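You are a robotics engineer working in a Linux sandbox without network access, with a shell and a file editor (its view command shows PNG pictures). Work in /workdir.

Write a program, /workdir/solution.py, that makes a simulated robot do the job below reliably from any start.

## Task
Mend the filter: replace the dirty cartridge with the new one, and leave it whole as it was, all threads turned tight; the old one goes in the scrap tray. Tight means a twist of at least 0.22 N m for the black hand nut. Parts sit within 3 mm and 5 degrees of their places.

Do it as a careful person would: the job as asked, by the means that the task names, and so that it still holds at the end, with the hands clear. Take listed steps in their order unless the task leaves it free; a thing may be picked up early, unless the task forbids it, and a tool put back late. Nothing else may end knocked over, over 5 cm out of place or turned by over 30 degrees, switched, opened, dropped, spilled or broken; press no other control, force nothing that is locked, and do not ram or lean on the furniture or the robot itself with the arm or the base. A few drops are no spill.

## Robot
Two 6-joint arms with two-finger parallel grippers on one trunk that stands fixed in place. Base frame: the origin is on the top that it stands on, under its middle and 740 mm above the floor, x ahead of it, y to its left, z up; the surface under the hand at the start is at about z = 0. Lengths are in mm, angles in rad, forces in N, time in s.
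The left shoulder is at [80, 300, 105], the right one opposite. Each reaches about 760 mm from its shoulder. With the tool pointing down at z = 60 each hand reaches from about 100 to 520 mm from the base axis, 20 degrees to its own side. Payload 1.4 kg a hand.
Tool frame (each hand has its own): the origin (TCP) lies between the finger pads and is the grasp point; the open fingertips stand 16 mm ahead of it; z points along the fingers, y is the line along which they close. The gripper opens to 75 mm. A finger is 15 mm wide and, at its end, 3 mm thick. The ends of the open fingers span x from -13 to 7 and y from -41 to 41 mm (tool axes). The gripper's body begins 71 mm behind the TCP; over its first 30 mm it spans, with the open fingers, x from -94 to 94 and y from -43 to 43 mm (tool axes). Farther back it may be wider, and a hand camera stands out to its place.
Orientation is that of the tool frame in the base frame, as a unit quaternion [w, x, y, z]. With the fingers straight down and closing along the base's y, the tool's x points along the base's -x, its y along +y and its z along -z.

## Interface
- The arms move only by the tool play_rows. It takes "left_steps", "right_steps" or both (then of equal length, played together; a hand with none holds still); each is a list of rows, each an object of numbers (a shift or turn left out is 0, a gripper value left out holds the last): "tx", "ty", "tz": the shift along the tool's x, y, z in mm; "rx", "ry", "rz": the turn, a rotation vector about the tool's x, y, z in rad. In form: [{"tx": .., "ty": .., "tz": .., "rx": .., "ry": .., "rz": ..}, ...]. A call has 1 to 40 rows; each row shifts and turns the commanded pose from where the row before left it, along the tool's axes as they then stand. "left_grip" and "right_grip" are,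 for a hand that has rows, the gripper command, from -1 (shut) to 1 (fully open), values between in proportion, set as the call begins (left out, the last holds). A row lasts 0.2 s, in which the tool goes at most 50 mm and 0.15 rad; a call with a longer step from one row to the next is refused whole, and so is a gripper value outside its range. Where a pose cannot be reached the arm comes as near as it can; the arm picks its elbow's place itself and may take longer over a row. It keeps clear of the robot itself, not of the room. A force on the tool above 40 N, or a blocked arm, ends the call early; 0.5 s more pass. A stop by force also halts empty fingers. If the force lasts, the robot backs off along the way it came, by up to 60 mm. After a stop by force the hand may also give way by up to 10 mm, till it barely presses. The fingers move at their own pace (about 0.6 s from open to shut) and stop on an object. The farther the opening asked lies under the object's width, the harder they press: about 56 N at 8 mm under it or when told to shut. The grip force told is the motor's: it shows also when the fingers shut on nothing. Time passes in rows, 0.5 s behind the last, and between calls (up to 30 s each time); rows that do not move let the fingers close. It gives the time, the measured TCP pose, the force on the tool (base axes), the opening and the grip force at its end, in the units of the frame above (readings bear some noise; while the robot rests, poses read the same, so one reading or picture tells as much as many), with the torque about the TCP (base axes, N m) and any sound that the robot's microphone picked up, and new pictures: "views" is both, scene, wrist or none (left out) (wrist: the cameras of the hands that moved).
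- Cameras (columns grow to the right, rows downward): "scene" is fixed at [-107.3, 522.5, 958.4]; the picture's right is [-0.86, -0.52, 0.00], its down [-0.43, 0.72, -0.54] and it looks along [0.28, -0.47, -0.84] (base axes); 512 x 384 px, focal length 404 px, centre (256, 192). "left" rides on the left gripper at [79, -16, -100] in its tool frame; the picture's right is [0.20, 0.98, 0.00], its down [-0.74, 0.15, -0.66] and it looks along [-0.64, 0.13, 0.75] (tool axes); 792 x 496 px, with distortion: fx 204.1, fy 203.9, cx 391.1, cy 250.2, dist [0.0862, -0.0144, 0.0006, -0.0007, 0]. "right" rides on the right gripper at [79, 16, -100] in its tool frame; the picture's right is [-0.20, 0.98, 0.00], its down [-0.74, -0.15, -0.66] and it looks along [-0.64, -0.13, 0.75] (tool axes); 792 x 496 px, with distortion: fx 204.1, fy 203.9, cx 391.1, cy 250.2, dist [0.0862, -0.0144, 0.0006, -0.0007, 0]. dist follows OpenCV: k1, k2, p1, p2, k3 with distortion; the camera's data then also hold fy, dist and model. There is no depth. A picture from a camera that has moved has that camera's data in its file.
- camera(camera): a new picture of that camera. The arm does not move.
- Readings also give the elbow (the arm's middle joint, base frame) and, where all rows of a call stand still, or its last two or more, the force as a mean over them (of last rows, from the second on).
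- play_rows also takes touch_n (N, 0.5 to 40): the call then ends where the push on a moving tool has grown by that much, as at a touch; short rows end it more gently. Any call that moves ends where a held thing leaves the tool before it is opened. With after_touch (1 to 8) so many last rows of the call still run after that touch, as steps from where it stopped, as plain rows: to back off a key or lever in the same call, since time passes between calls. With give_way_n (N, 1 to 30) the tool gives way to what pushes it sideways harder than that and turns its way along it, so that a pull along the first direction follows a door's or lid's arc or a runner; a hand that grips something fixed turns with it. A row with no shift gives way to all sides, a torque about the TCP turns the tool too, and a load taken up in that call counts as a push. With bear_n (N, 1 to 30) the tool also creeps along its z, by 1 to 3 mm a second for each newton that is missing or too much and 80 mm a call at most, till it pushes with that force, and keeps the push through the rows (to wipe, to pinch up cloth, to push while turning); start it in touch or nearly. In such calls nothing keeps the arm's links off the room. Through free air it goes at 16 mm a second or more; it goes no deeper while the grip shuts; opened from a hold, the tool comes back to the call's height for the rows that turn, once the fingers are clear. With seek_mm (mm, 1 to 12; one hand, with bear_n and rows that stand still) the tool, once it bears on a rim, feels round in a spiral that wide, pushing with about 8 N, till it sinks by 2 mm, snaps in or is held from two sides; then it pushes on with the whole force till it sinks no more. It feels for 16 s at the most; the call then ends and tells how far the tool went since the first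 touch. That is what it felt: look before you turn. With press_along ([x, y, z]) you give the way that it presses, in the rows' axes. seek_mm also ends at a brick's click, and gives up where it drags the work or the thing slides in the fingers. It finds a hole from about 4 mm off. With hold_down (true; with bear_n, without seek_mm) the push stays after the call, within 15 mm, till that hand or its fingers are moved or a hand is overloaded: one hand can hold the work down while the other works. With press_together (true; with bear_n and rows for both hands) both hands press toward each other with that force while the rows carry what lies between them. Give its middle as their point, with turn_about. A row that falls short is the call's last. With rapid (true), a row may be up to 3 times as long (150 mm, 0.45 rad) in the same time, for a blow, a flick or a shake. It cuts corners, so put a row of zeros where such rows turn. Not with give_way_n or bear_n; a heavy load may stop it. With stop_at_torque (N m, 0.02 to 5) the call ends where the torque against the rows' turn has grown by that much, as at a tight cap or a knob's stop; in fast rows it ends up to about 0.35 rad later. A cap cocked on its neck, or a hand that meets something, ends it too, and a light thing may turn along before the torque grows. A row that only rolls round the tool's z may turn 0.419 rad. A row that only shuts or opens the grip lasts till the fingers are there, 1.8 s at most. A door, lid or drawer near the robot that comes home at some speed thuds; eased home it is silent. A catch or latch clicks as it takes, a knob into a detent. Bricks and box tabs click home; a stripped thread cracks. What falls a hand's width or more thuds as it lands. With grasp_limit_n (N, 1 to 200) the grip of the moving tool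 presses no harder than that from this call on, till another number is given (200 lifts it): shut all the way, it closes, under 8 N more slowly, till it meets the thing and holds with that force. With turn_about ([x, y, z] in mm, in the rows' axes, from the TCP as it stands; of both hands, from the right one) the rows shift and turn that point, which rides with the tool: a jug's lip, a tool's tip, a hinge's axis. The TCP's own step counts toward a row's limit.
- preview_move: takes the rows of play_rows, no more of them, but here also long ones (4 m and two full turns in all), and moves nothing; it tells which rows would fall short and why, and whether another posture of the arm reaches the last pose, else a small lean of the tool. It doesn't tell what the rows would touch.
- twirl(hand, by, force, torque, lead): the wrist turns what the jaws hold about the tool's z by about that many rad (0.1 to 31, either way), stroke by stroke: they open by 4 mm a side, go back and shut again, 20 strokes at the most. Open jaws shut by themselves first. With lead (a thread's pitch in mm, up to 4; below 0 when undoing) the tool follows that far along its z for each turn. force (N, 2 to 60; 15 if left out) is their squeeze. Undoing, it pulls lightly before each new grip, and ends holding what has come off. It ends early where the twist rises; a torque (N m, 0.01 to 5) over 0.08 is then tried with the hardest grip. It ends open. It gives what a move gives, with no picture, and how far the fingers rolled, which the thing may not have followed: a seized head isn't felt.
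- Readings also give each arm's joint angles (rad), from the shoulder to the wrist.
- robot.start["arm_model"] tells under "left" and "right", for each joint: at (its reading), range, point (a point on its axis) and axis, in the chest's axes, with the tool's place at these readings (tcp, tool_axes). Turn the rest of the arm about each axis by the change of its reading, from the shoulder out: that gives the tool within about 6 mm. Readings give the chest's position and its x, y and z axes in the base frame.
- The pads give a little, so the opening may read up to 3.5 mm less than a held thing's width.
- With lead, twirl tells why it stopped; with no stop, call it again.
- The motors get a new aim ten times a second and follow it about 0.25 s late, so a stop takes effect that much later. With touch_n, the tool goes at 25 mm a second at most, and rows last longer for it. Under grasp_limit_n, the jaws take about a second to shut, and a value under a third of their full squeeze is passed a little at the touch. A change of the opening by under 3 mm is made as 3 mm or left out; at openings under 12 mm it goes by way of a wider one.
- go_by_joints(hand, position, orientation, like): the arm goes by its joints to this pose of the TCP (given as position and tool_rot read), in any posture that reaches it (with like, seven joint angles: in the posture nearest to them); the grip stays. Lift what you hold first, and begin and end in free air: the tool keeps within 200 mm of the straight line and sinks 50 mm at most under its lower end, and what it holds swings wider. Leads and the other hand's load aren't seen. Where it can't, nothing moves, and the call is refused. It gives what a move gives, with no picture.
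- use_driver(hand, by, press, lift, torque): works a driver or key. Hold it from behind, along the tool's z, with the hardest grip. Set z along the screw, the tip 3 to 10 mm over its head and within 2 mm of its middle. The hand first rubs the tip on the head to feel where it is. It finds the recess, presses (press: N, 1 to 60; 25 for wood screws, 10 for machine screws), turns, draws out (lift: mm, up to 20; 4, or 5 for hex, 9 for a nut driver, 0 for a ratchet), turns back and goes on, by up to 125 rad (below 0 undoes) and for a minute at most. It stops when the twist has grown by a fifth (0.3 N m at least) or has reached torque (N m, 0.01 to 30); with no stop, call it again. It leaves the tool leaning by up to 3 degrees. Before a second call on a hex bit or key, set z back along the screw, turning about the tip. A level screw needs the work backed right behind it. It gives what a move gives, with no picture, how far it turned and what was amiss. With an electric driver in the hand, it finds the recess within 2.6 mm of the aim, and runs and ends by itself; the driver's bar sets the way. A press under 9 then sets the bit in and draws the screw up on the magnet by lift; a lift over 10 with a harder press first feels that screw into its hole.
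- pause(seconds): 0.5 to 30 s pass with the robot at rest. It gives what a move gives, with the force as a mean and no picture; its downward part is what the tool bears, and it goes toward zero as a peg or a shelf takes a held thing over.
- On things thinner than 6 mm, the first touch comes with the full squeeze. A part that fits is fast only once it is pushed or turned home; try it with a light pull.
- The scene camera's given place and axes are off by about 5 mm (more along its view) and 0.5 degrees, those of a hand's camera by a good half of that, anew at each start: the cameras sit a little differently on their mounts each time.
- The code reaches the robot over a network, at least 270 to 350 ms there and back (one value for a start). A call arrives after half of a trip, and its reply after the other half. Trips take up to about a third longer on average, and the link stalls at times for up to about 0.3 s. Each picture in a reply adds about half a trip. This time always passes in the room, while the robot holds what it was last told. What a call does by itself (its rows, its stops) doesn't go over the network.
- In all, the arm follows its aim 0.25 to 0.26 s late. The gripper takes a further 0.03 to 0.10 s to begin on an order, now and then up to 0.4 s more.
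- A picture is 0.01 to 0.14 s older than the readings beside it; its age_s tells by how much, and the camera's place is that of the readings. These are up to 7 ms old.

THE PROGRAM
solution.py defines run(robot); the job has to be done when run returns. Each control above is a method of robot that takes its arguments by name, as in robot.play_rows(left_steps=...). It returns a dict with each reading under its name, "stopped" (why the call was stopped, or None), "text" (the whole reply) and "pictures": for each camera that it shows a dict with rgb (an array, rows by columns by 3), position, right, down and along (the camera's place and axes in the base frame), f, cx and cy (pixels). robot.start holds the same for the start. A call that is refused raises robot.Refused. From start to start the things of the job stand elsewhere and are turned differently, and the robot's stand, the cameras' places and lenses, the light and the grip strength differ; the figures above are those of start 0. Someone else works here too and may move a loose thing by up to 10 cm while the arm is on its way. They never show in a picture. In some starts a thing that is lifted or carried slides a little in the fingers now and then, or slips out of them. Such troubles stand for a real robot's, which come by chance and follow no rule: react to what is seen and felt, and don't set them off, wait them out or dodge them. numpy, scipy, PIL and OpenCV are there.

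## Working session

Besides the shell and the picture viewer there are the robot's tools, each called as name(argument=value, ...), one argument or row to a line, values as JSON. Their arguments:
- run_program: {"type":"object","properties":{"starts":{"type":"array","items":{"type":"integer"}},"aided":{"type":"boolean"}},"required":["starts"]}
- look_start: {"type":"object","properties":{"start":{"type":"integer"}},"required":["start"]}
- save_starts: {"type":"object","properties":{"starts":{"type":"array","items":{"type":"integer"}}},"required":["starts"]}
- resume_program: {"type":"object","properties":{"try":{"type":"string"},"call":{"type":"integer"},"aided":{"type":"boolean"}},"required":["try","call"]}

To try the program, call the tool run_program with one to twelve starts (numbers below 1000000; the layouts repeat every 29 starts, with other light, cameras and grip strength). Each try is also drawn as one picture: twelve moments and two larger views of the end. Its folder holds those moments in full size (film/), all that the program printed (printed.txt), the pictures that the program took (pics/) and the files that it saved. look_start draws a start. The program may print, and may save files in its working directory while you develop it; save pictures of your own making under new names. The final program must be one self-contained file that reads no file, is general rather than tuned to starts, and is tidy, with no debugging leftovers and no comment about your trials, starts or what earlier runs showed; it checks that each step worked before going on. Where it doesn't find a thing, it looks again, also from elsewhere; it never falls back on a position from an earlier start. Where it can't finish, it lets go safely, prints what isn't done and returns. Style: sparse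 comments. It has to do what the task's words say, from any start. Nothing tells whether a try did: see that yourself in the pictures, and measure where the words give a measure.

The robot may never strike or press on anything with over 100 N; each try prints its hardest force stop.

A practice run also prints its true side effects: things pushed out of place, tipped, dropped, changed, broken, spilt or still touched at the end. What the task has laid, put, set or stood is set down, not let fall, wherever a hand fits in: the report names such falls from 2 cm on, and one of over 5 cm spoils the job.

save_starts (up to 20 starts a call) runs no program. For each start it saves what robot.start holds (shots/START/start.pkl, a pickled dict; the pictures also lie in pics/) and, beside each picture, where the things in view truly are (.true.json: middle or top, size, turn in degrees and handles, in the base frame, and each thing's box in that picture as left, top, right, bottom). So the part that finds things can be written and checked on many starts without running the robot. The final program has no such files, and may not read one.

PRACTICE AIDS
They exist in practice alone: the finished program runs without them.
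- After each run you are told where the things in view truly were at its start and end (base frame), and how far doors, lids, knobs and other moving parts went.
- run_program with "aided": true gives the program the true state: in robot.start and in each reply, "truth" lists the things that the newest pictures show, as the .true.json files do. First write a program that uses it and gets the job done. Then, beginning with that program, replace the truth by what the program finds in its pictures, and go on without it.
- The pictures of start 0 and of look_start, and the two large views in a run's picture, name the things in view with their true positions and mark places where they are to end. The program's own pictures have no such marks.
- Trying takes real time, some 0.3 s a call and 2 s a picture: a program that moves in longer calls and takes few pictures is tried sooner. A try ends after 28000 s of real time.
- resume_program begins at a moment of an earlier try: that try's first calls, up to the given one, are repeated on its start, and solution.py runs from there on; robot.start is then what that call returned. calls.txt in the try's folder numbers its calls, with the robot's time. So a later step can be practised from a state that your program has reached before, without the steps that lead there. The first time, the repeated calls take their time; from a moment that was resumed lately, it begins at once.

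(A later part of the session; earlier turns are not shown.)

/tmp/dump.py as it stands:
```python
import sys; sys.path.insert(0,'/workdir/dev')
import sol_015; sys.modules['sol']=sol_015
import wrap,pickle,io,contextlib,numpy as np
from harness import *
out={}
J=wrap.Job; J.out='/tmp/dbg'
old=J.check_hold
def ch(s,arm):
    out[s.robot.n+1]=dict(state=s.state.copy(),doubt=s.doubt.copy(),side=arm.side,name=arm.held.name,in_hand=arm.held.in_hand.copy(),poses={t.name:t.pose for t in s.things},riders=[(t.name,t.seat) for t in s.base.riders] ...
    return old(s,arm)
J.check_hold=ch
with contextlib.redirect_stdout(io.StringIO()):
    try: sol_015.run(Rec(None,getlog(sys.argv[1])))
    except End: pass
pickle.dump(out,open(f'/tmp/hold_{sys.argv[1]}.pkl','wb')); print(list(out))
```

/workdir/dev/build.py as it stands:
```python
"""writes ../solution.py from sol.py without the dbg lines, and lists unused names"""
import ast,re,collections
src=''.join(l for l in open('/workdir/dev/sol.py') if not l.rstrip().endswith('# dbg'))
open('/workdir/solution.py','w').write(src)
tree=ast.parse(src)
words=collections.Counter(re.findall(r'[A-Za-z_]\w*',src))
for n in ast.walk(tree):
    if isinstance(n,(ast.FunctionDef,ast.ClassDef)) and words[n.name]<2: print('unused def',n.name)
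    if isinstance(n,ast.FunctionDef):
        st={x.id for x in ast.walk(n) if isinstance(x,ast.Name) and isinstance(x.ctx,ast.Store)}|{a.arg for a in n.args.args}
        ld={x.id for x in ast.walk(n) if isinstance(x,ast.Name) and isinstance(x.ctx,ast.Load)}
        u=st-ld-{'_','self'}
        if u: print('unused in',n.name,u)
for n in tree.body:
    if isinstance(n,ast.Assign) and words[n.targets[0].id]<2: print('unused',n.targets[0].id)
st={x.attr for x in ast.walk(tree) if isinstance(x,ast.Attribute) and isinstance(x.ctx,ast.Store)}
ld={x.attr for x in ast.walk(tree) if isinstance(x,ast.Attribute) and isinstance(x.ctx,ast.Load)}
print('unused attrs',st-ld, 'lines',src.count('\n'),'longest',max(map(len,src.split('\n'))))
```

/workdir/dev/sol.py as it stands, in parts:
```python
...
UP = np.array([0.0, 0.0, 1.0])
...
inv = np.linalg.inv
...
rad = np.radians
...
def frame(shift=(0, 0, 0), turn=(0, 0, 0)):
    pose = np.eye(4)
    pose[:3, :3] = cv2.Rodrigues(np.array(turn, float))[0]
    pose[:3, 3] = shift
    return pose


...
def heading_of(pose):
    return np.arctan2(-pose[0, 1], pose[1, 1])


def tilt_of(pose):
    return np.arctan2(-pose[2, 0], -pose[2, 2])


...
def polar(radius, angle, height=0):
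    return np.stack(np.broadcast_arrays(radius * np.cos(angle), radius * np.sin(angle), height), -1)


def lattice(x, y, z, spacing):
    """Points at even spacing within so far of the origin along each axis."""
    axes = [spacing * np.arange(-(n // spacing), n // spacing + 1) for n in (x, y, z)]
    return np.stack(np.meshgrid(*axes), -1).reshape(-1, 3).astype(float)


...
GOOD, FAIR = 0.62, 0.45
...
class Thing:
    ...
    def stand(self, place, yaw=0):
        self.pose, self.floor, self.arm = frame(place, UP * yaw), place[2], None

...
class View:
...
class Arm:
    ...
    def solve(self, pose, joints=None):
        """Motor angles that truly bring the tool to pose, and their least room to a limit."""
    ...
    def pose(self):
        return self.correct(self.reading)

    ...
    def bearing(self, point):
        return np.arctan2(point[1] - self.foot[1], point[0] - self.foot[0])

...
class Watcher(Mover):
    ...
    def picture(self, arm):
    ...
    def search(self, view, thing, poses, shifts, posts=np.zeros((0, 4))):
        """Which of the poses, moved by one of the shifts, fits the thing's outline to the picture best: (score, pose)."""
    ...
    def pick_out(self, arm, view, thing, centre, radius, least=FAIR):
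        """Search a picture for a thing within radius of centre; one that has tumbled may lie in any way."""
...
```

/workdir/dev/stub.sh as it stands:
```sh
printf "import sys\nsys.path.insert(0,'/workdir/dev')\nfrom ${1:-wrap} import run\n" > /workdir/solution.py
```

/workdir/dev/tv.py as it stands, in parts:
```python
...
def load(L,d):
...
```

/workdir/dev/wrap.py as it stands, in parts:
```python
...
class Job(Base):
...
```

run_program(
  starts=[415,416,417,418,419,420,421,422,423,424,425,426],
)

```text
start 415: the program ran to its end; ended at 1014 s after 401 calls; force stops 0; side effects: none; picture: runs/031_start415/film.png
truly, at the start (base frame, mm): water filter base middle [214.0, 30.0, 76.0], turned -8.0 degrees; cartridge middle [172.0, -141.0, 45.0], turned 115.0 degrees; clear filter housing middle [249.0, 8.0, 87.0], turned -8.0 degrees; black hand nut middle [249.0, 8.0, 153.0], turned -8.0 degrees; dirty cartridge middle [249.0, 8.0, 75.0], turned -8.0 degrees; scrap top [255.0, 430.0, 4.0], turned -90.0 degrees; scrap tray middle [255.0, 430.0, 15.0], turned -90.0 degrees; leaflet middle [538.0, 49.0, 133.0], turned -86.0 degrees
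truly, at the end (base frame, mm): water filter base middle [214.0, 31.0, 76.0], turned -8.0 degrees; cartridge middle [249.0, 9.0, 75.0], turned 145.0 degrees; clear filter housing middle [249.0, 9.0, 87.0], turned -8.0 degrees; black hand nut middle [249.0, 9.0, 152.0], turned -28.0 degrees; dirty cartridge middle [253.0, 437.0, 49.0], turned 112.0 degrees; scrap tray middle [255.0, 430.0, 15.0], turned -90.0 degrees
The nut is tight at about 0.42 N m
The filter is mended.

start 416: the program ran to its end; ended at 507 s after 195 calls; force stops 0; side effects: none; picture: runs/031_start416/film.png
truly, at the start (base frame, mm): water filter base middle [225.0, 11.0, 76.0], turned -74.0 degrees; cartridge middle [193.0, -159.0, 45.0], turned 7.0 degrees; clear filter housing middle [218.0, -29.0, 87.0], turned -74.0 degrees; black hand nut middle [218.0, -29.0, 153.0], turned -74.0 degrees; dirty cartridge middle [218.0, -29.0, 75.0], turned -74.0 degrees; scrap top [255.0, 330.0, 4.0], turned -90.0 degrees; scrap tray middle [255.0, 330.0, 15.0], turned -90.0 degrees; leaflet middle [469.0, -30.0, 133.0], turned -86.0 degrees
truly, at the end (base frame, mm): water filter base middle [225.0, 11.0, 76.0], turned -74.0 degrees; cartridge middle [193.0, -157.0, 45.0], turned 7.0 degrees; clear filter housing middle [211.0, -233.0, 42.0], turned 86.0 degrees; black hand nut middle [315.0, -350.0, 9.0], turned -89.0 degrees; dirty cartridge middle [218.0, -29.0, 75.0], turned -74.0 degrees; scrap top [255.0, 330.0, 4.0], turned -90.0 degrees; scrap tray middle [255.0, 330.0, 15.0], turned -90.0 degrees; leaflet middle [469.0, -30.0, 133.0], turned -86.0 degrees
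Setback with the housing: the housing left the fingers
Setback with the housing: it is not seen where it stood
Setback with the housing: it is not seen where it stood
Gave up, as the right arm met something. Not done: take off the housing, put the dirty cartridge in the tray, fit the new cartridge, put the housing back, tighten the nut.
The hands may not be clear, as the right arm met something.

start 417: the program ran to its end; ended at 1027 s after 418 calls; force stops 0; side effects: none; picture: runs/031_start417/film.png
truly, at the start (base frame, mm): water filter base middle [241.0, 12.0, 76.0], turned -104.0 degrees; cartridge middle [213.0, -174.0, 45.0], turned 91.0 degrees; clear filter housing middle [215.0, -19.0, 87.0], turned -104.0 degrees; black hand nut middle [215.0, -19.0, 153.0], turned -104.0 degrees; scrap top [255.0, 330.0, 4.0], turned -90.0 degrees; scrap tray middle [255.0, 330.0, 15.0], turned -90.0 degrees; leaflet middle [518.0, -155.0, 133.0], turned -98.0 degrees
truly, at the end (base frame, mm): water filter base middle [241.0, 12.0, 76.0], turned -105.0 degrees; cartridge middle [215.0, -19.0, 75.0], turned 126.0 degrees; clear filter housing middle [214.0, -19.0, 87.0], turned -105.0 degrees; black hand nut middle [214.0, -20.0, 152.0], turned -28.0 degrees; dirty cartridge middle [254.0, 334.0, 49.0], turned -1.0 degrees; scrap top [255.0, 330.0, 4.0], turned -90.0 degrees; scrap tray middle [255.0, 330.0, 15.0], turned -90.0 degrees; leaflet middle [518.0, -155.0, 133.0], turned -98.0 degrees
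The nut is tight at about 0.47 N m
The filter is mended.

start 418: the program ran to its end; ended at 1004 s after 402 calls; force stops 0; side effects: none; picture: runs/031_start418/film.png
truly, at the start (base frame, mm): water filter base middle [231.0, -25.0, 76.0], turned -95.0 degrees; cartridge middle [302.0, -243.0, 45.0], turned 20.0 degrees; clear filter housing middle [210.0, -61.0, 87.0], turned -95.0 degrees; black hand nut middle [210.0, -61.0, 153.0], turned -95.0 degrees; scrap top [255.0, 230.0, 4.0], turned -90.0 degrees; scrap tray middle [255.0, 230.0, 15.0], turned -90.0 degrees; leaflet middle [510.0, -111.0, 133.0], turned -80.0 degrees
truly, at the end (base frame, mm): water filter base middle [231.0, -26.0, 76.0], turned -96.0 degrees; clear filter housing middle [209.0, -61.0, 87.0], turned -96.0 degrees; black hand nut middle [210.0, -61.0, 152.0], turned -111.0 degrees; dirty cartridge middle [257.0, 228.0, 49.0], turned -31.0 degrees; scrap top [255.0, 230.0, 4.0], turned -90.0 degrees; scrap tray middle [255.0, 230.0, 15.0], turned -90.0 degrees; leaflet middle [510.0, -111.0, 133.0], turned -80.0 degrees
The nut is tight at about 0.42 N m
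The filter is mended.

start 419: the program ran to its end; ended at 1054 s after 406 calls; force stops 0; side effects: none; picture: runs/031_start419/film.png
truly, at the start (base frame, mm): water filter base middle [162.0, 85.0, 76.0], turned -82.0 degrees; cartridge middle [220.0, -186.0, 45.0], turned 151.0 degrees; clear filter housing middle [150.0, 46.0, 87.0], turned -82.0 degrees; black hand nut middle [150.0, 46.0, 153.0], turned -82.0 degrees; dirty cartridge middle [150.0, 46.0, 75.0], turned -82.0 degrees; scrap tray middle [205.0, 380.0, 15.0], turned -90.0 degrees; leaflet middle [446.0, -38.0, 133.0], turned -84.0 degrees
truly, at the end (base frame, mm): water filter base middle [162.0, 85.0, 76.0], turned -82.0 degrees; cartridge middle [151.0, 45.0, 75.0], turned -141.0 degrees; clear filter housing middle [151.0, 45.0, 87.0], turned -83.0 degrees; black hand nut middle [150.0, 46.0, 152.0], turned 2.0 degrees; dirty cartridge middle [204.0, 383.0, 49.0], turned 48.0 degrees; scrap tray middle [205.0, 380.0, 15.0], turned -90.0 degrees; leaflet middle [446.0, -38.0, 133.0], turned -84.0 degrees
The nut is tight at about 0.48 N m
The filter is mended.

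start 420: the program ran to its end; ended at 1056 s after 423 calls; force stops 0; side effects: none; picture: runs/031_start420/film.png
truly, at the start (base frame, mm): water filter base middle [239.0, -57.0, 76.0], turned -45.0 degrees; cartridge middle [323.0, -245.0, 45.0], turned -174.0 degrees; clear filter housing middle [253.0, -95.0, 87.0], turned -45.0 degrees; black hand nut middle [253.0, -95.0, 153.0], turned -45.0 degrees; dirty cartridge middle [253.0, -95.0, 75.0], turned -45.0 degrees; scrap top [255.0, 430.0, 4.0], turned -90.0 degrees; scrap tray middle [255.0, 430.0, 15.0], turned -90.0 degrees; leaflet middle [502.0, -51.0, 133.0], turned -89.0 degrees
truly, at the end (base frame, mm): water filter base middle [239.0, -57.0, 76.0], turned -45.0 degrees; cartridge middle [253.0, -95.0, 75.0], turned -143.0 degrees; clear filter housing middle [253.0, -94.0, 87.0], turned -45.0 degrees; black hand nut middle [253.0, -95.0, 152.0], turned 30.0 degrees; dirty cartridge middle [255.0, 439.0, 49.0], turned 38.0 degrees; scrap top [255.0, 430.0, 4.0], turned -90.0 degrees; scrap tray middle [255.0, 430.0, 15.0], turned -90.0 degrees
The nut is tight at about 0.43 N m
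The filter is mended.

start 421: the program ran to its end; ended at 1026 s after 400 calls; force stops 0; side effects: none; picture: runs/031_start421/film.png
truly, at the start (base frame, mm): water filter base middle [150.0, 90.0, 76.0], turned -96.0 degrees; cartridge middle [188.0, -136.0, 45.0], turned 50.0 degrees; clear filter housing middle [129.0, 54.0, 87.0], turned -96.0 degrees; black hand nut middle [129.0, 54.0, 153.0], turned -96.0 degrees; dirty cartridge middle [129.0, 54.0, 75.0], turned -96.0 degrees; scrap top [255.0, 430.0, 4.0], turned -90.0 degrees; scrap tray middle [255.0, 430.0, 15.0], turned -90.0 degrees; leaflet middle [516.0, -27.0, 133.0], turned -101.0 degrees
truly, at the end (base frame, mm): water filter base middle [149.0, 90.0, 76.0], turned -96.0 degrees; cartridge middle [129.0, 54.0, 75.0], turned 91.0 degrees; clear filter housing middle [129.0, 54.0, 87.0], turned -94.0 degrees; black hand nut middle [129.0, 54.0, 152.0], turned 0.0 degrees; dirty cartridge middle [252.0, 432.0, 49.0], turned 24.0 degrees; scrap tray middle [255.0, 430.0, 15.0], turned -90.0 degrees
The nut is tight at about 0.41 N m
The filter is mended.

start 422: the program ran to its end; ended at 1029 s after 415 calls; force stops 0; side effects: none; picture: runs/031_start422/film.png
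truly, at the start (base frame, mm): water filter base middle [276.0, 85.0, 76.0], turned -96.0 degrees; cartridge middle [277.0, -355.0, 45.0], turned 45.0 degrees; clear filter housing middle [255.0, 49.0, 87.0], turned -96.0 degrees; black hand nut middle [255.0, 49.0, 153.0], turned -96.0 degrees; dirty cartridge middle [255.0, 49.0, 75.0], turned -96.0 degrees; scrap tray middle [255.0, 330.0, 15.0], turned -90.0 degrees; leaflet middle [535.0, -155.0, 133.0], turned -96.0 degrees
truly, at the end (base frame, mm): water filter base middle [276.0, 85.0, 76.0], turned -96.0 degrees; cartridge middle [255.0, 49.0, 75.0], turned 120.0 degrees; clear filter housing middle [255.0, 49.0, 87.0], turned -96.0 degrees; black hand nut middle [255.0, 49.0, 152.0], turned -9.0 degrees; dirty cartridge middle [254.0, 330.0, 49.0], turned -18.0 degrees; scrap tray middle [255.0, 330.0, 15.0], turned -90.0 degrees; leaflet middle [535.0, -155.0, 133.0], turned -96.0 degrees
The nut is tight at about 0.41 N m
The filter is mended.

start 423: the program ran to its end; ended at 1110 s after 444 calls; force stops 0; side effects: none; picture: runs/031_start423/film.png
truly, at the start (base frame, mm): water filter base middle [199.0, 34.0, 76.0], turned -67.0 degrees; cartridge middle [158.0, -189.0, 45.0], turned -172.0 degrees; clear filter housing middle [198.0, -7.0, 87.0], turned -67.0 degrees; black hand nut middle [198.0, -7.0, 153.0], turned -67.0 degrees; dirty cartridge middle [198.0, -7.0, 75.0], turned -67.0 degrees; scrap top [255.0, 430.0, 4.0], turned -90.0 degrees; scrap tray middle [255.0, 430.0, 15.0], turned -90.0 degrees; leaflet middle [471.0, 74.0, 133.0], turned -86.0 degrees
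truly, at the end (base frame, mm): water filter base middle [199.0, 34.0, 76.0], turned -67.0 degrees; cartridge middle [199.0, -7.0, 75.0], turned -112.0 degrees; clear filter housing middle [199.0, -7.0, 87.0], turned -72.0 degrees; black hand nut middle [198.0, -7.0, 152.0], turned 41.0 degrees; dirty cartridge middle [257.0, 434.0, 49.0], turned 18.0 degrees; scrap top [255.0, 430.0, 4.0], turned -90.0 degrees; scrap tray middle [255.0, 430.0, 15.0], turned -90.0 degrees; leaflet middle [471.0, 74.0, 133.0], turned -86.0 degrees
Setback with the housing: the housing left the fingers
The nut is tight at about 0.42 N m
The filter is mended.

start 424: the program ran to its end; ended at 1018 s after 418 calls; force stops 0; side effects: none; picture: runs/031_start424/film.png
truly, at the start (base frame, mm): water filter base middle [190.0, 46.0, 76.0], turned -45.0 degrees; cartridge middle [277.0, -203.0, 45.0], turned 179.0 degrees; clear filter housing middle [204.0, 7.0, 87.0], turned -45.0 degrees; black hand nut middle [204.0, 7.0, 153.0], turned -45.0 degrees; dirty cartridge middle [204.0, 7.0, 75.0], turned -45.0 degrees; scrap top [255.0, 430.0, 4.0], turned -90.0 degrees; scrap tray middle [255.0, 430.0, 15.0], turned -90.0 degrees; leaflet middle [465.0, -88.0, 133.0], turned -98.0 degrees
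truly, at the end (base frame, mm): water filter base middle [190.0, 46.0, 76.0], turned -45.0 degrees; cartridge middle [204.0, 7.0, 75.0], turned -141.0 degrees; clear filter housing middle [204.0, 6.0, 87.0], turned -49.0 degrees; black hand nut middle [204.0, 7.0, 152.0], turned 43.0 degrees; dirty cartridge middle [254.0, 434.0, 49.0], turned 24.0 degrees; scrap tray middle [255.0, 430.0, 15.0], turned -90.0 degrees; leaflet middle [465.0, -88.0, 133.0], turned -98.0 degrees
The nut is tight at about 0.42 N m
The filter is mended.

start 425: the program ran to its end; ended at 1076 s after 415 calls; force stops 0; side effects: none; picture: runs/031_start425/film.png
truly, at the start (base frame, mm): water filter base middle [207.0, 83.0, 76.0], turned -100.0 degrees; cartridge middle [206.0, -434.0, 45.0], turned 72.0 degrees; clear filter housing middle [183.0, 49.0, 87.0], turned -100.0 degrees; black hand nut middle [183.0, 49.0, 153.0], turned -100.0 degrees; dirty cartridge middle [183.0, 49.0, 75.0], turned -100.0 degrees; scrap top [255.0, 330.0, 4.0], turned -90.0 degrees; scrap tray middle [255.0, 330.0, 15.0], turned -90.0 degrees; leaflet middle [488.0, -24.0, 133.0], turned -73.0 degrees
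truly, at the end (base frame, mm): water filter base middle [207.0, 82.0, 76.0], turned -100.0 degrees; cartridge middle [184.0, 49.0, 75.0], turned -160.0 degrees; clear filter housing middle [183.0, 49.0, 87.0], turned -100.0 degrees; black hand nut middle [183.0, 49.0, 152.0], turned -12.0 degrees; dirty cartridge middle [258.0, 331.0, 49.0], turned 2.0 degrees; scrap top [255.0, 330.0, 4.0], turned -90.0 degrees; scrap tray middle [255.0, 330.0, 15.0], turned -90.0 degrees
The nut is tight at about 0.43 N m
The filter is mended.

start 426: the program ran to its end; ended at 1046 s after 403 calls; force stops 0; side effects: none; picture: runs/031_start426/film.png
truly, at the start (base frame, mm): water filter base middle [164.0, 119.0, 76.0], turned -86.0 degrees; cartridge middle [260.0, -244.0, 45.0], turned -172.0 degrees; clear filter housing middle [149.0, 81.0, 87.0], turned -86.0 degrees; black hand nut middle [149.0, 81.0, 153.0], turned -86.0 degrees; dirty cartridge middle [149.0, 81.0, 75.0], turned -86.0 degrees; scrap top [205.0, 380.0, 4.0], turned -90.0 degrees; scrap tray middle [205.0, 380.0, 15.0], turned -90.0 degrees; leaflet middle [394.0, 33.0, 133.0], turned -93.0 degrees
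truly, at the end (base frame, mm): water filter base middle [164.0, 119.0, 76.0], turned -86.0 degrees; cartridge middle [150.0, 81.0, 75.0], turned -97.0 degrees; clear filter housing middle [149.0, 80.0, 87.0], turned -87.0 degrees; black hand nut middle [149.0, 81.0, 152.0], turned -26.0 degrees; dirty cartridge middle [206.0, 382.0, 49.0], turned 40.0 degrees; scrap tray middle [205.0, 380.0, 15.0], turned -90.0 degrees; leaflet middle [394.0, 33.0, 133.0], turned -93.0 degrees
The nut is tight at about 0.48 N m
The filter is mended.
```

View /workdir/runs/031_start416/film.png

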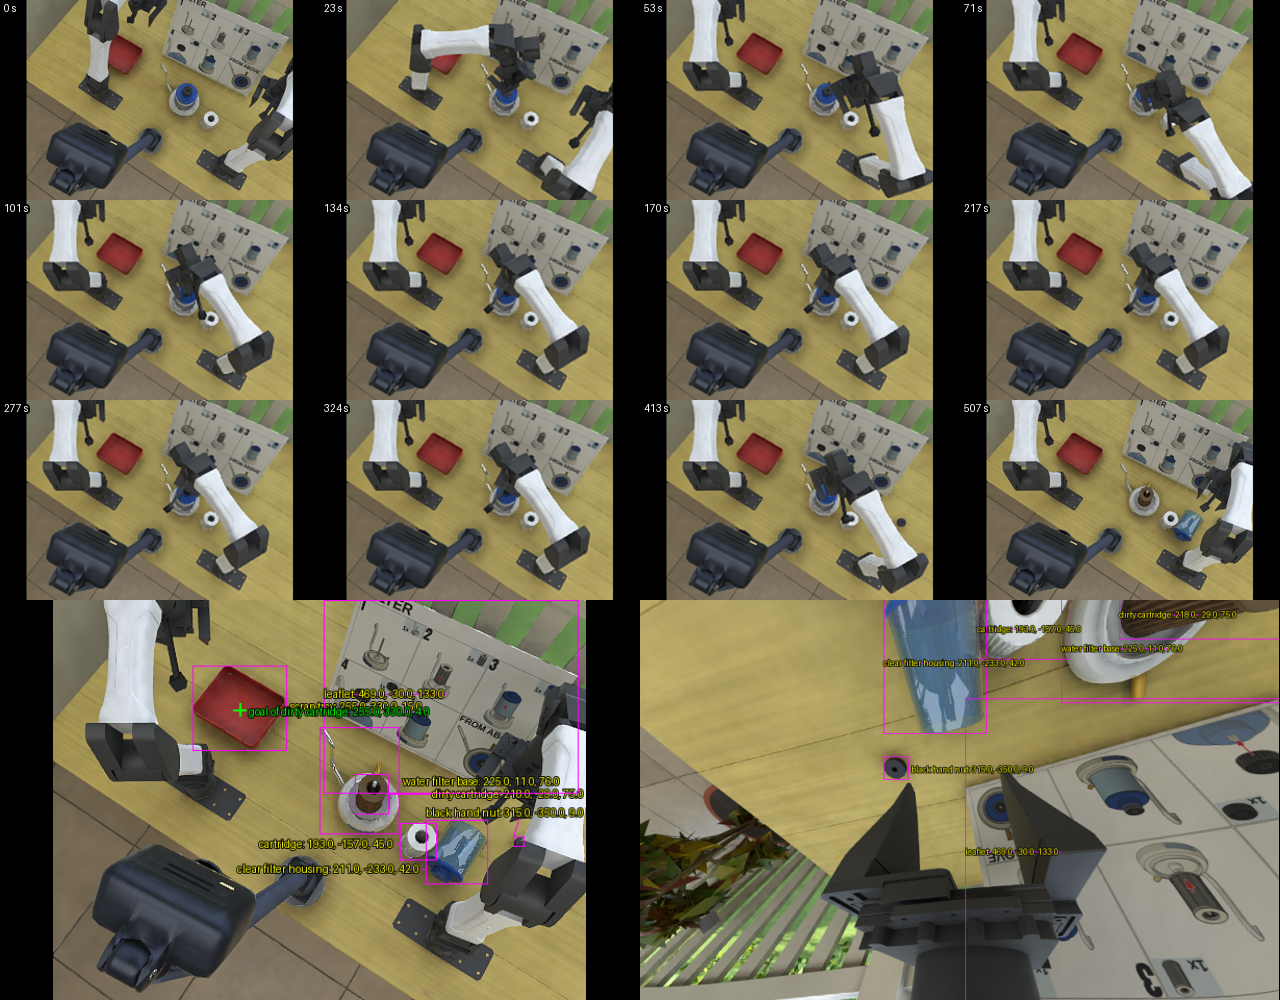

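```bash
cd /workdir; sed -i "s/if isinstance(n,ast.Assign) and words/if isinstance(n,ast.Assign) and isinstance(n.targets[0],ast.Name) and words/" dev/build.py; tail -32 runs/031_start416/calls.txt | tr '\n' ';'; ls runs/031_start416/pics | grep png | tail -14 | tr '\n' ' '; cat runs/031_start416/printed.txt; cat dev/mont.py | head -30
```

```text
164 418.6 s play_rows;165 419.7 s play_rows;166 422.1 s play_rows;167 423.8 s play_rows;168 424.9 s play_rows;169 426.6 s play_rows;170 430.3 s play_rows;171 431.4 s play_rows;172 436.3 s play_rows;173 445.3 s play_rows;174 446.6 s play_rows;175 448.3 s play_rows;176 449.4 s play_rows;177 451.9 s play_rows;178 452.9 s play_rows;179 463.1 s play_rows;180 465.0 s play_rows;181 466.1 s play_rows;182 470.9 s play_rows;183 473.4 s play_rows;184 476.4 s play_rows;185 477.6 s play_rows;186 489.6 s play_rows;187 491.5 s play_rows;188 492.6 s play_rows;189 498.0 s play_rows;190 500.9 s play_rows;191 502.0 s play_rows;192 503.2 s play_rows;193 504.5 s play_rows;194 505.6 s play_rows;195 506.9 s play_rows;131_right.png 171_right.png 180_right.png 184_right.png 189_right.png 197_right.png 200_right.png 203_right.png 206_right.png 209_right.png 217_right.png 221_right.png 225_right.png 229_right.png Setback with the housing: the housing left the fingers
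Setback with the housing: it is not seen where it stood
Setback with the housing: it is not seen where it stood
Gave up, as the right arm met something. Not done: take off the housing, put the dirty cartridge in the tray, fit the new cartridge, put the housing back, tighten the nut.
The hands may not be clear, as the right arm met something.
import sys,glob,cv2,numpy as np
run=sys.argv[1]; n=int(sys.argv[2]); fs=[]
for a in sys.argv[3:]:
    fs+=sorted(glob.glob(f'/workdir/runs/{run}*/dbg/{int(a):03d}_*')) if a.isdigit() else sorted(glob.glob(f'/workdir/runs/{run}*/dbg/*{a}*'))
ims=[cv2.resize(cv2.imread(f),(1800//n if n>3 else 520,)*2) for f in fs]
ims+=[np.zeros_like(ims[0])]*(-len(ims)%n)
cv2.imwrite('/tmp/z.png',np.vstack([np.hstack(ims[i:i+n]) for i in range(0,len(ims),n)]))
```

```bash
cd /workdir; python - <<'EOF'
import json,glob,cv2,numpy as np
fs=sorted(glob.glob('runs/031_start416/pics/*_right.png'))[-8:]
ims=[]
for f in fs:
    j=json.load(open(f[:-3]+'json')); 
    A=np.array([j[k] for k in('right','down','along')]).T
    M=np.array([[-.2,.98,0],[-.74,-.15,-.66],[-.64,-.13,.75]]).T
    R=A@M.T; p=np.array(j['position'])-R@[79,16,-100]
    print(f[-13:],{k:v for k,v in j.items() if 'time' in k},p.round(),'head',np.degrees(np.arctan2(-R[0,1],R[1,1])).round(),'tilt',np.degrees(np.arctan2(-R[2,0],-R[2,2])).round())
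    im=cv2.imread(f)[::-1,::-1].copy(); cv2.putText(im,f[-13:-10],(10,40),0,1.2,(255,0,255),3); ims.append(cv2.resize(im,(594,372)))
cv2.imwrite('/tmp/z.png',np.vstack([np.hstack(ims[i:i+2]) for i in range(0,8,2)]))
EOF
```

```text
200_right.png {} [195.   5. 232.] head 56.0 tilt 41.0
203_right.png {} [195.   7. 181.] head 56.0 tilt 41.0
206_right.png {} [196.   8. 200.] head 56.0 tilt 41.0
209_right.png {} [196.   3. 318.] head 56.0 tilt 40.0
217_right.png {} [ 208. -382.  222.] head -26.0 tilt 31.0
221_right.png {} [ 272. -230.   94.] head -5.0 tilt -3.0
225_right.png {} [ 206. -210.  227.] head 19.0 tilt 29.0
229_right.png {} [ 269. -232.   90.] head -5.0 tilt -1.0
```

View /tmp/z.png

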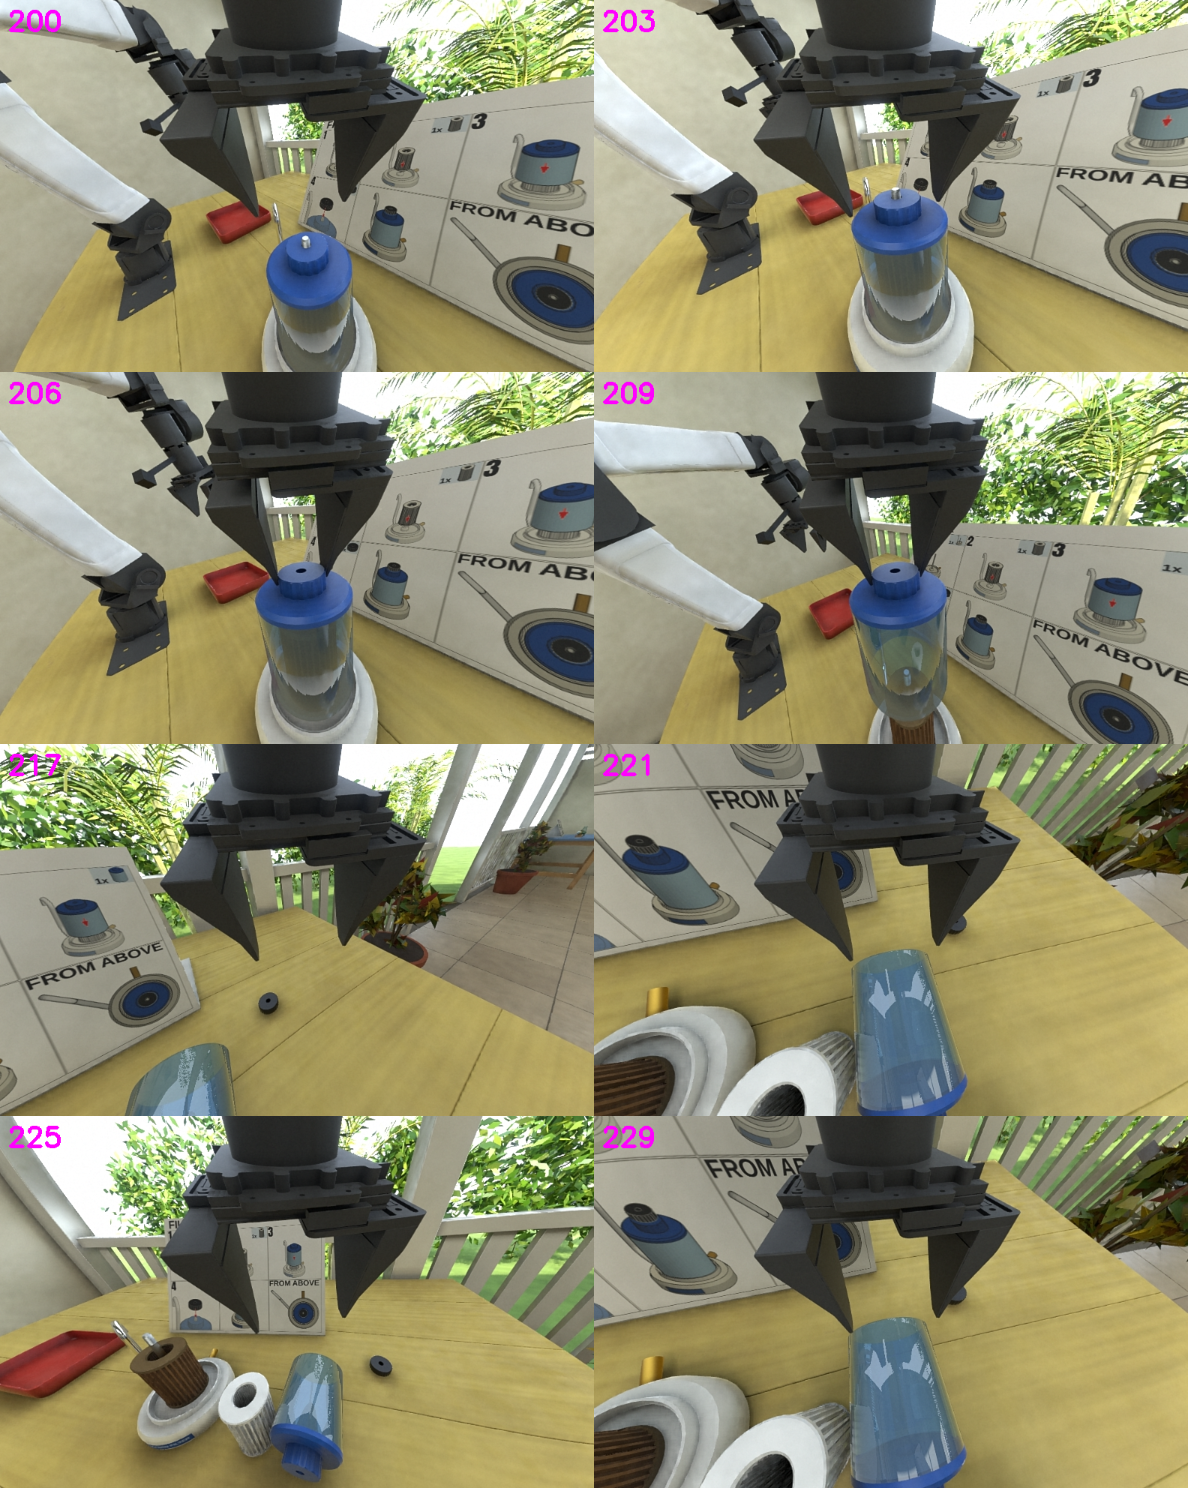

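```bash
cd /workdir; cat > dev/exp6.py <<'EOF'
from wrap import *
import wrap as _w,sys,contextlib
W=sys.modules['wrap']
old=W.Job.mark
def mark(s): old(s); raise End
W.Job.mark=mark
def run(robot):
    try: W.run(robot)
    except End: pass
EOF
sh dev/stub.sh exp6; cat dev/tv.py | cut -c1-180; cat dev/dump.py | cut -c1-180
```

```text
"""offline vision regression: python tv.py op run..."""
import wrap,pickle,sys,time,io,contextlib
from wrap import *
op=sys.argv[1]; name=os.environ.get('NAME'); Job.out='/workdir/runs/tmp/dbg'
def load(L,d):
    r=Rec(None,L); r.n=d['n']-1; j=Job(r); j.state,j.doubt=d['state'].copy(),d['doubt']; r.truths=d['truths']
    T={t.name:t for t in j.things}
    for k,a in enumerate(j.arms): a.errors=j.state[15*k:15*k+15]
    for t in j.things: t.__dict__.update(d['things'][t.name])
    j.base.riders=[T[k] for k in d['riders']]
    arm=[a for a in j.arms if a.side==d['side']][0]
    if d['held']: t=T[d['held']]; t.arm=arm; arm.held=t
    return j,T,arm
for run in sys.argv[2:]:
    L=getlog(run)
    for d in pickle.load(open(f'/tmp/cases_{run}.pkl','rb')):
        if d['op']!=op or (name and name not in (d['thing'],d['held'])): continue
        j,T,arm=load(L,d); f=io.StringIO(); t0=time.time()
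        with contextlib.redirect_stdout(f):
            if op=='check_hold': res=j.check_hold(arm)
            if op=='sight': res=j.sight(arm,T[d['thing']])
            if op=='level_on_rod': res=j.level_on_rod(arm,T[d['thing']],d['guess'])
            if op=='see_tray': res=j.see_tray(j.picture(arm))
        out=f.getvalue().strip().split('\n')
        if op=='see_tray': print(run,d['n'],d['held'],d['result'],res,out[-1],d['truths'].get('scrap tray',{}).get('centre'))
        elif op=='check_hold':
            print(run[4:],d['result'],res,out[0][:14],'|',out[-1])
        else: print(run[4:],d['result'] and round(float(d['result']),1),res and round(float(res),1),out[-1])
"""python dump.py RUN : replays RUN with the code it ran with and stores the state before each look"""
import sys,importlib; sys.path.insert(0,'/workdir/dev')
S=importlib.import_module('sol_'+sys.argv[1][:3]); sys.modules['sol']=S
import wrap,pickle,io,contextlib,numpy as np
from harness import *
out=[]
J=wrap.Job; J.out='/tmp/dbg'; depth=[0]
J.debug=lambda *a:None
def hook(op):
    old=getattr(J,op)
    def f(s,*a):
        view=[x for x in a if isinstance(x,S.View)]
        arm=[x for x in a if isinstance(x,S.Arm)]; arm=arm[0] if arm else s.busy
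        th=[x for x in a if isinstance(x,S.Thing)]
        d=dict(op=op,n=s.robot.n+(not view),state=s.state.copy(),doubt=s.doubt.copy(),side=arm.side,thing=th[0].name if th else None,held=arm.held and arm.held.name,step=6-len(s.st
               things={t.name:dict(pose=t.pose,in_hand=t.in_hand,taken=t.taken,seat=t.seat,floor=t.floor,pitch=t.pitch,tumbled=t.tumbled) for t in s.things},riders=[t.name for t in
        depth[0]+=1
        try: r=old(s,*a)
        finally: depth[0]-=1
        d['result']=r; d['after']={t.name:dict(pose=t.pose,in_hand=t.in_hand) for t in s.things}; d['truths']=dict(s.robot.truths)
        if not depth[0]: out.append(d)
        return r
    setattr(J,op,f)
for op in ('check_hold','sight','level_on_rod','see_tray'): hook(op)
with contextlib.redirect_stdout(io.StringIO()):
    try: S.run(Rec(None,getlog(sys.argv[1]),int(sys.argv[2]) if sys.argv[2:] else None))
    except End: pass
pickle.dump(out,open(f'/tmp/cases_{sys.argv[1]}.pkl','wb')); print(sys.argv[1],len(out))
```

run_program(
  starts=[416],
  aided=true,
)

```text
start 416: the program ran to its end; ended at 88 s after 31 calls; force stops 0; side effects: none; picture: runs/032_start416/film.png
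truly, at the start (base frame, mm): water filter base middle [225.0, 11.0, 76.0], turned -74.0 degrees; cartridge middle [193.0, -159.0, 45.0], turned 7.0 degrees; clear filter housing middle [218.0, -29.0, 87.0], turned -74.0 degrees; black hand nut middle [218.0, -29.0, 153.0], turned -74.0 degrees; dirty cartridge middle [218.0, -29.0, 75.0], turned -74.0 degrees; scrap top [255.0, 330.0, 4.0], turned -90.0 degrees; scrap tray middle [255.0, 330.0, 15.0], turned -90.0 degrees; leaflet middle [469.0, -30.0, 133.0], turned -86.0 degrees
truly, at the end (base frame, mm): water filter base middle [225.0, 11.0, 76.0], turned -74.0 degrees; cartridge middle [193.0, -159.0, 45.0], turned 7.0 degrees; clear filter housing middle [218.0, -29.0, 87.0], turned -74.0 degrees; black hand nut middle [218.0, -29.0, 153.0], turned -74.0 degrees; dirty cartridge middle [218.0, -29.0, 75.0], turned -74.0 degrees; scrap top [255.0, 330.0, 4.0], turned -90.0 degrees; scrap tray middle [255.0, 330.0, 15.0], turned -90.0 degrees
```

```bash
cd /workdir; cat > dev/t416.py <<'EOF'
from wrap import *
import json
from PIL import Image
Job.out='/tmp/dbg416'
def load():
    s,n,t=pickle.load(open('/workdir/runs/032_start416/ck_0.pkl','rb'))
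    class R: n=0; truths={}
    s.robot=R()
    for k,a in enumerate(s.arms): a.errors=s.state[15*k:15*k+15]
    s.base.riders=[s.old]; s.nut.stand(np.array([315.,-350,0])); s.housing.tumbled=True
    return s
def view(s,n):
    arm=s.arms[1]; f=f'/workdir/runs/031_start416/pics/{n}_right.'
    p=json.load(open(f+'json')); p['rgb']=np.array(Image.open(f+'png').convert('RGB'))
    arm.reading=View(p).pose@inv(arm.mount); e=arm.errors; arm.errors=0*e; arm.joints=arm.solve(arm.reading)[0]; arm.errors=e; arm.opening=75
    s.call=lambda *a,**k:{'pictures':{'right':p}}; s.robot.n=n
    return s.picture(arm)
if __name__=='__main__':
    s=load(); arm=s.arms[1]; print(np.degrees(arm.errors[:6]))
    for n in (217,225):
        s=load(); arm=s.arms[1]; v=view(s,n); print(n,arm.pose[:3,3],np.degrees(tilt_of(arm.pose)))
        mid=arm.foot+polar(195,arm.bearing(arm.pose[:3,3]))
        print(s.pick_out(arm,v,s.housing,mid,210,GOOD))
        s=load(); arm=s.arms[1]; v=view(s,n); s.housing.pitch=1
        for yaw in (176,-4):
            sc,p=s.search(v,s.housing,[frame((211,-233,0),UP*rad(yaw+d)) for d in range(-12,13,3)],lattice(14,14,0,2)); print(yaw,sc,p[:2,3],np.degrees(heading_of(p)))
    cv2.imwrite('/tmp/z.png',np.vstack([cv2.resize(x[20:260,250:570][::-1,::-1],None,fx=2.5,fy=2.5) for x in (v.picture['rgb'][...,::-1],np.dstack([np.clip(128+v.shades['blue']*200,0,255).astype(np.uint8)]*3))]))
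EOF
cd dev; python t416.py
```

```text
[ 0.23  0.64  1.12  8.69 -3.02 -2.01]
217 [ 221.7  -369.07  200.66] 20.240073585113144
search housing [(0.39, [228.0, -246.0], 0, 0), (0.67, [238.0, -236.0], 0, 1)]
217   see housing n 37 match 0.84 med 0.37 surprise 9 at [ 235.  -235.5    4. ] tilt [ 0. -0.] 
True
176 0.0 [0. 0.] -0.0
-4 0.18517822 [ 219. -221.] -16.0
225 [ 213.72 -234.4   208.04] 17.6979527189591
search housing [(0.33, [222.0, -238.0], 0, 0), (0.7, [231.0, -239.0], -2, 1)]
225   see housing n 35 match 1.00 med 0.17 surprise 0 at [ 230.4 -237.9    0.8] tilt [ 0. -0.] 
True
176 0.5671596 [ 215. -237.] 176.0
-4 0.43697834 [ 225. -243.] 5.0
```

View /tmp/z.png

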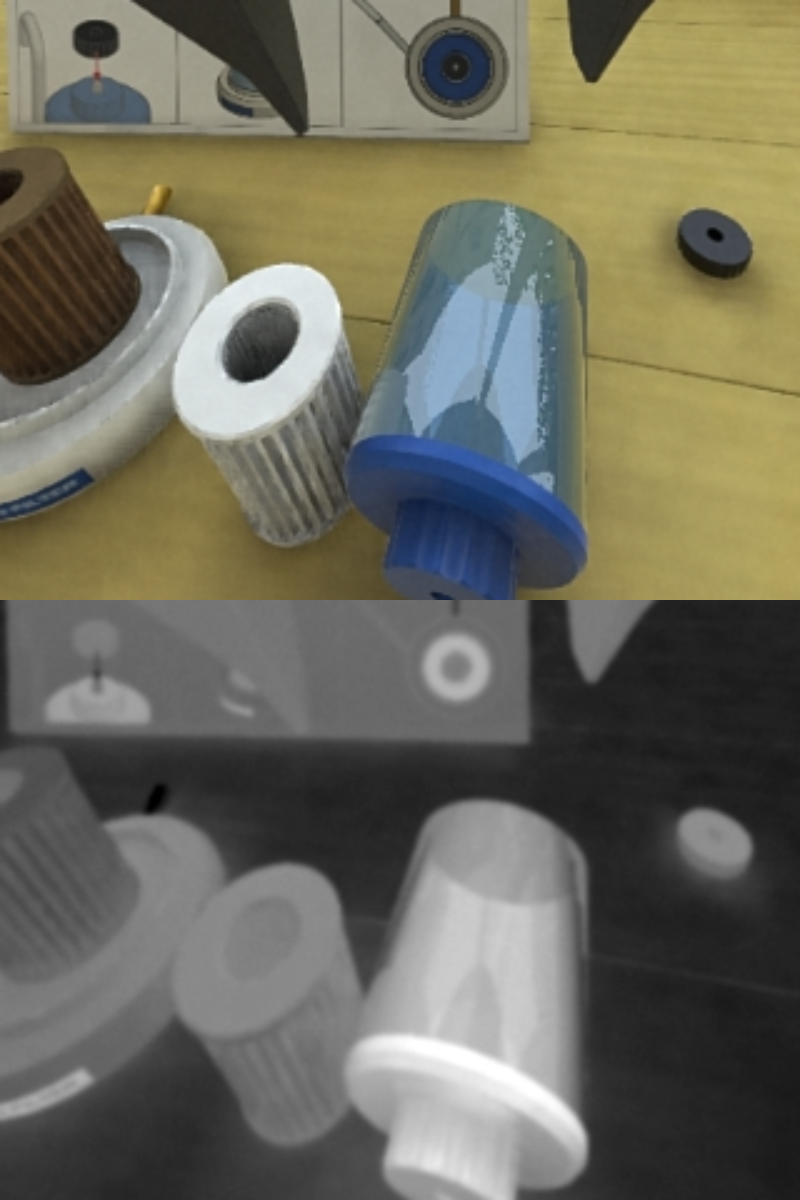

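```bash
cd /workdir; python - <<'EOF'
import glob,cv2,numpy as np
tiles=[]
for d in sorted(glob.glob('runs/031_*')+glob.glob('runs/026_*')):
    best=None
    for f in sorted(glob.glob(d+'/pics/*_left.png')+glob.glob(d+'/pics/*_right.png'))[20:60]:
        im=cv2.imread(f).astype(np.float32); b,g,r=im.transpose(2,0,1)
        m=((b>1.15*r+8)&(b>.85*g))[20:260,280:540]
        if best is None or m.sum()>best[0]: best=(m.sum(),im[20:260,280:540][::-1,::-1])
    im=best[1]; b,g,r=im.transpose(2,0,1); s=(b-r)/(b+r+1)
    v=np.zeros_like(im); v[s>.2]=(90,90,90); v[s>.3]=(0,160,0); v[s>.4]=(0,200,255); v[s>.5]=(0,0,255)
    tiles.append(cv2.resize(np.hstack([im,v]).astype(np.uint8),None,fx=.62,fy=.62))
cv2.imwrite('/tmp/z.png',np.vstack([np.hstack(tiles[i:i+4]) for i in range(0,24,4)]))
EOF
```

```text
(no output)
```

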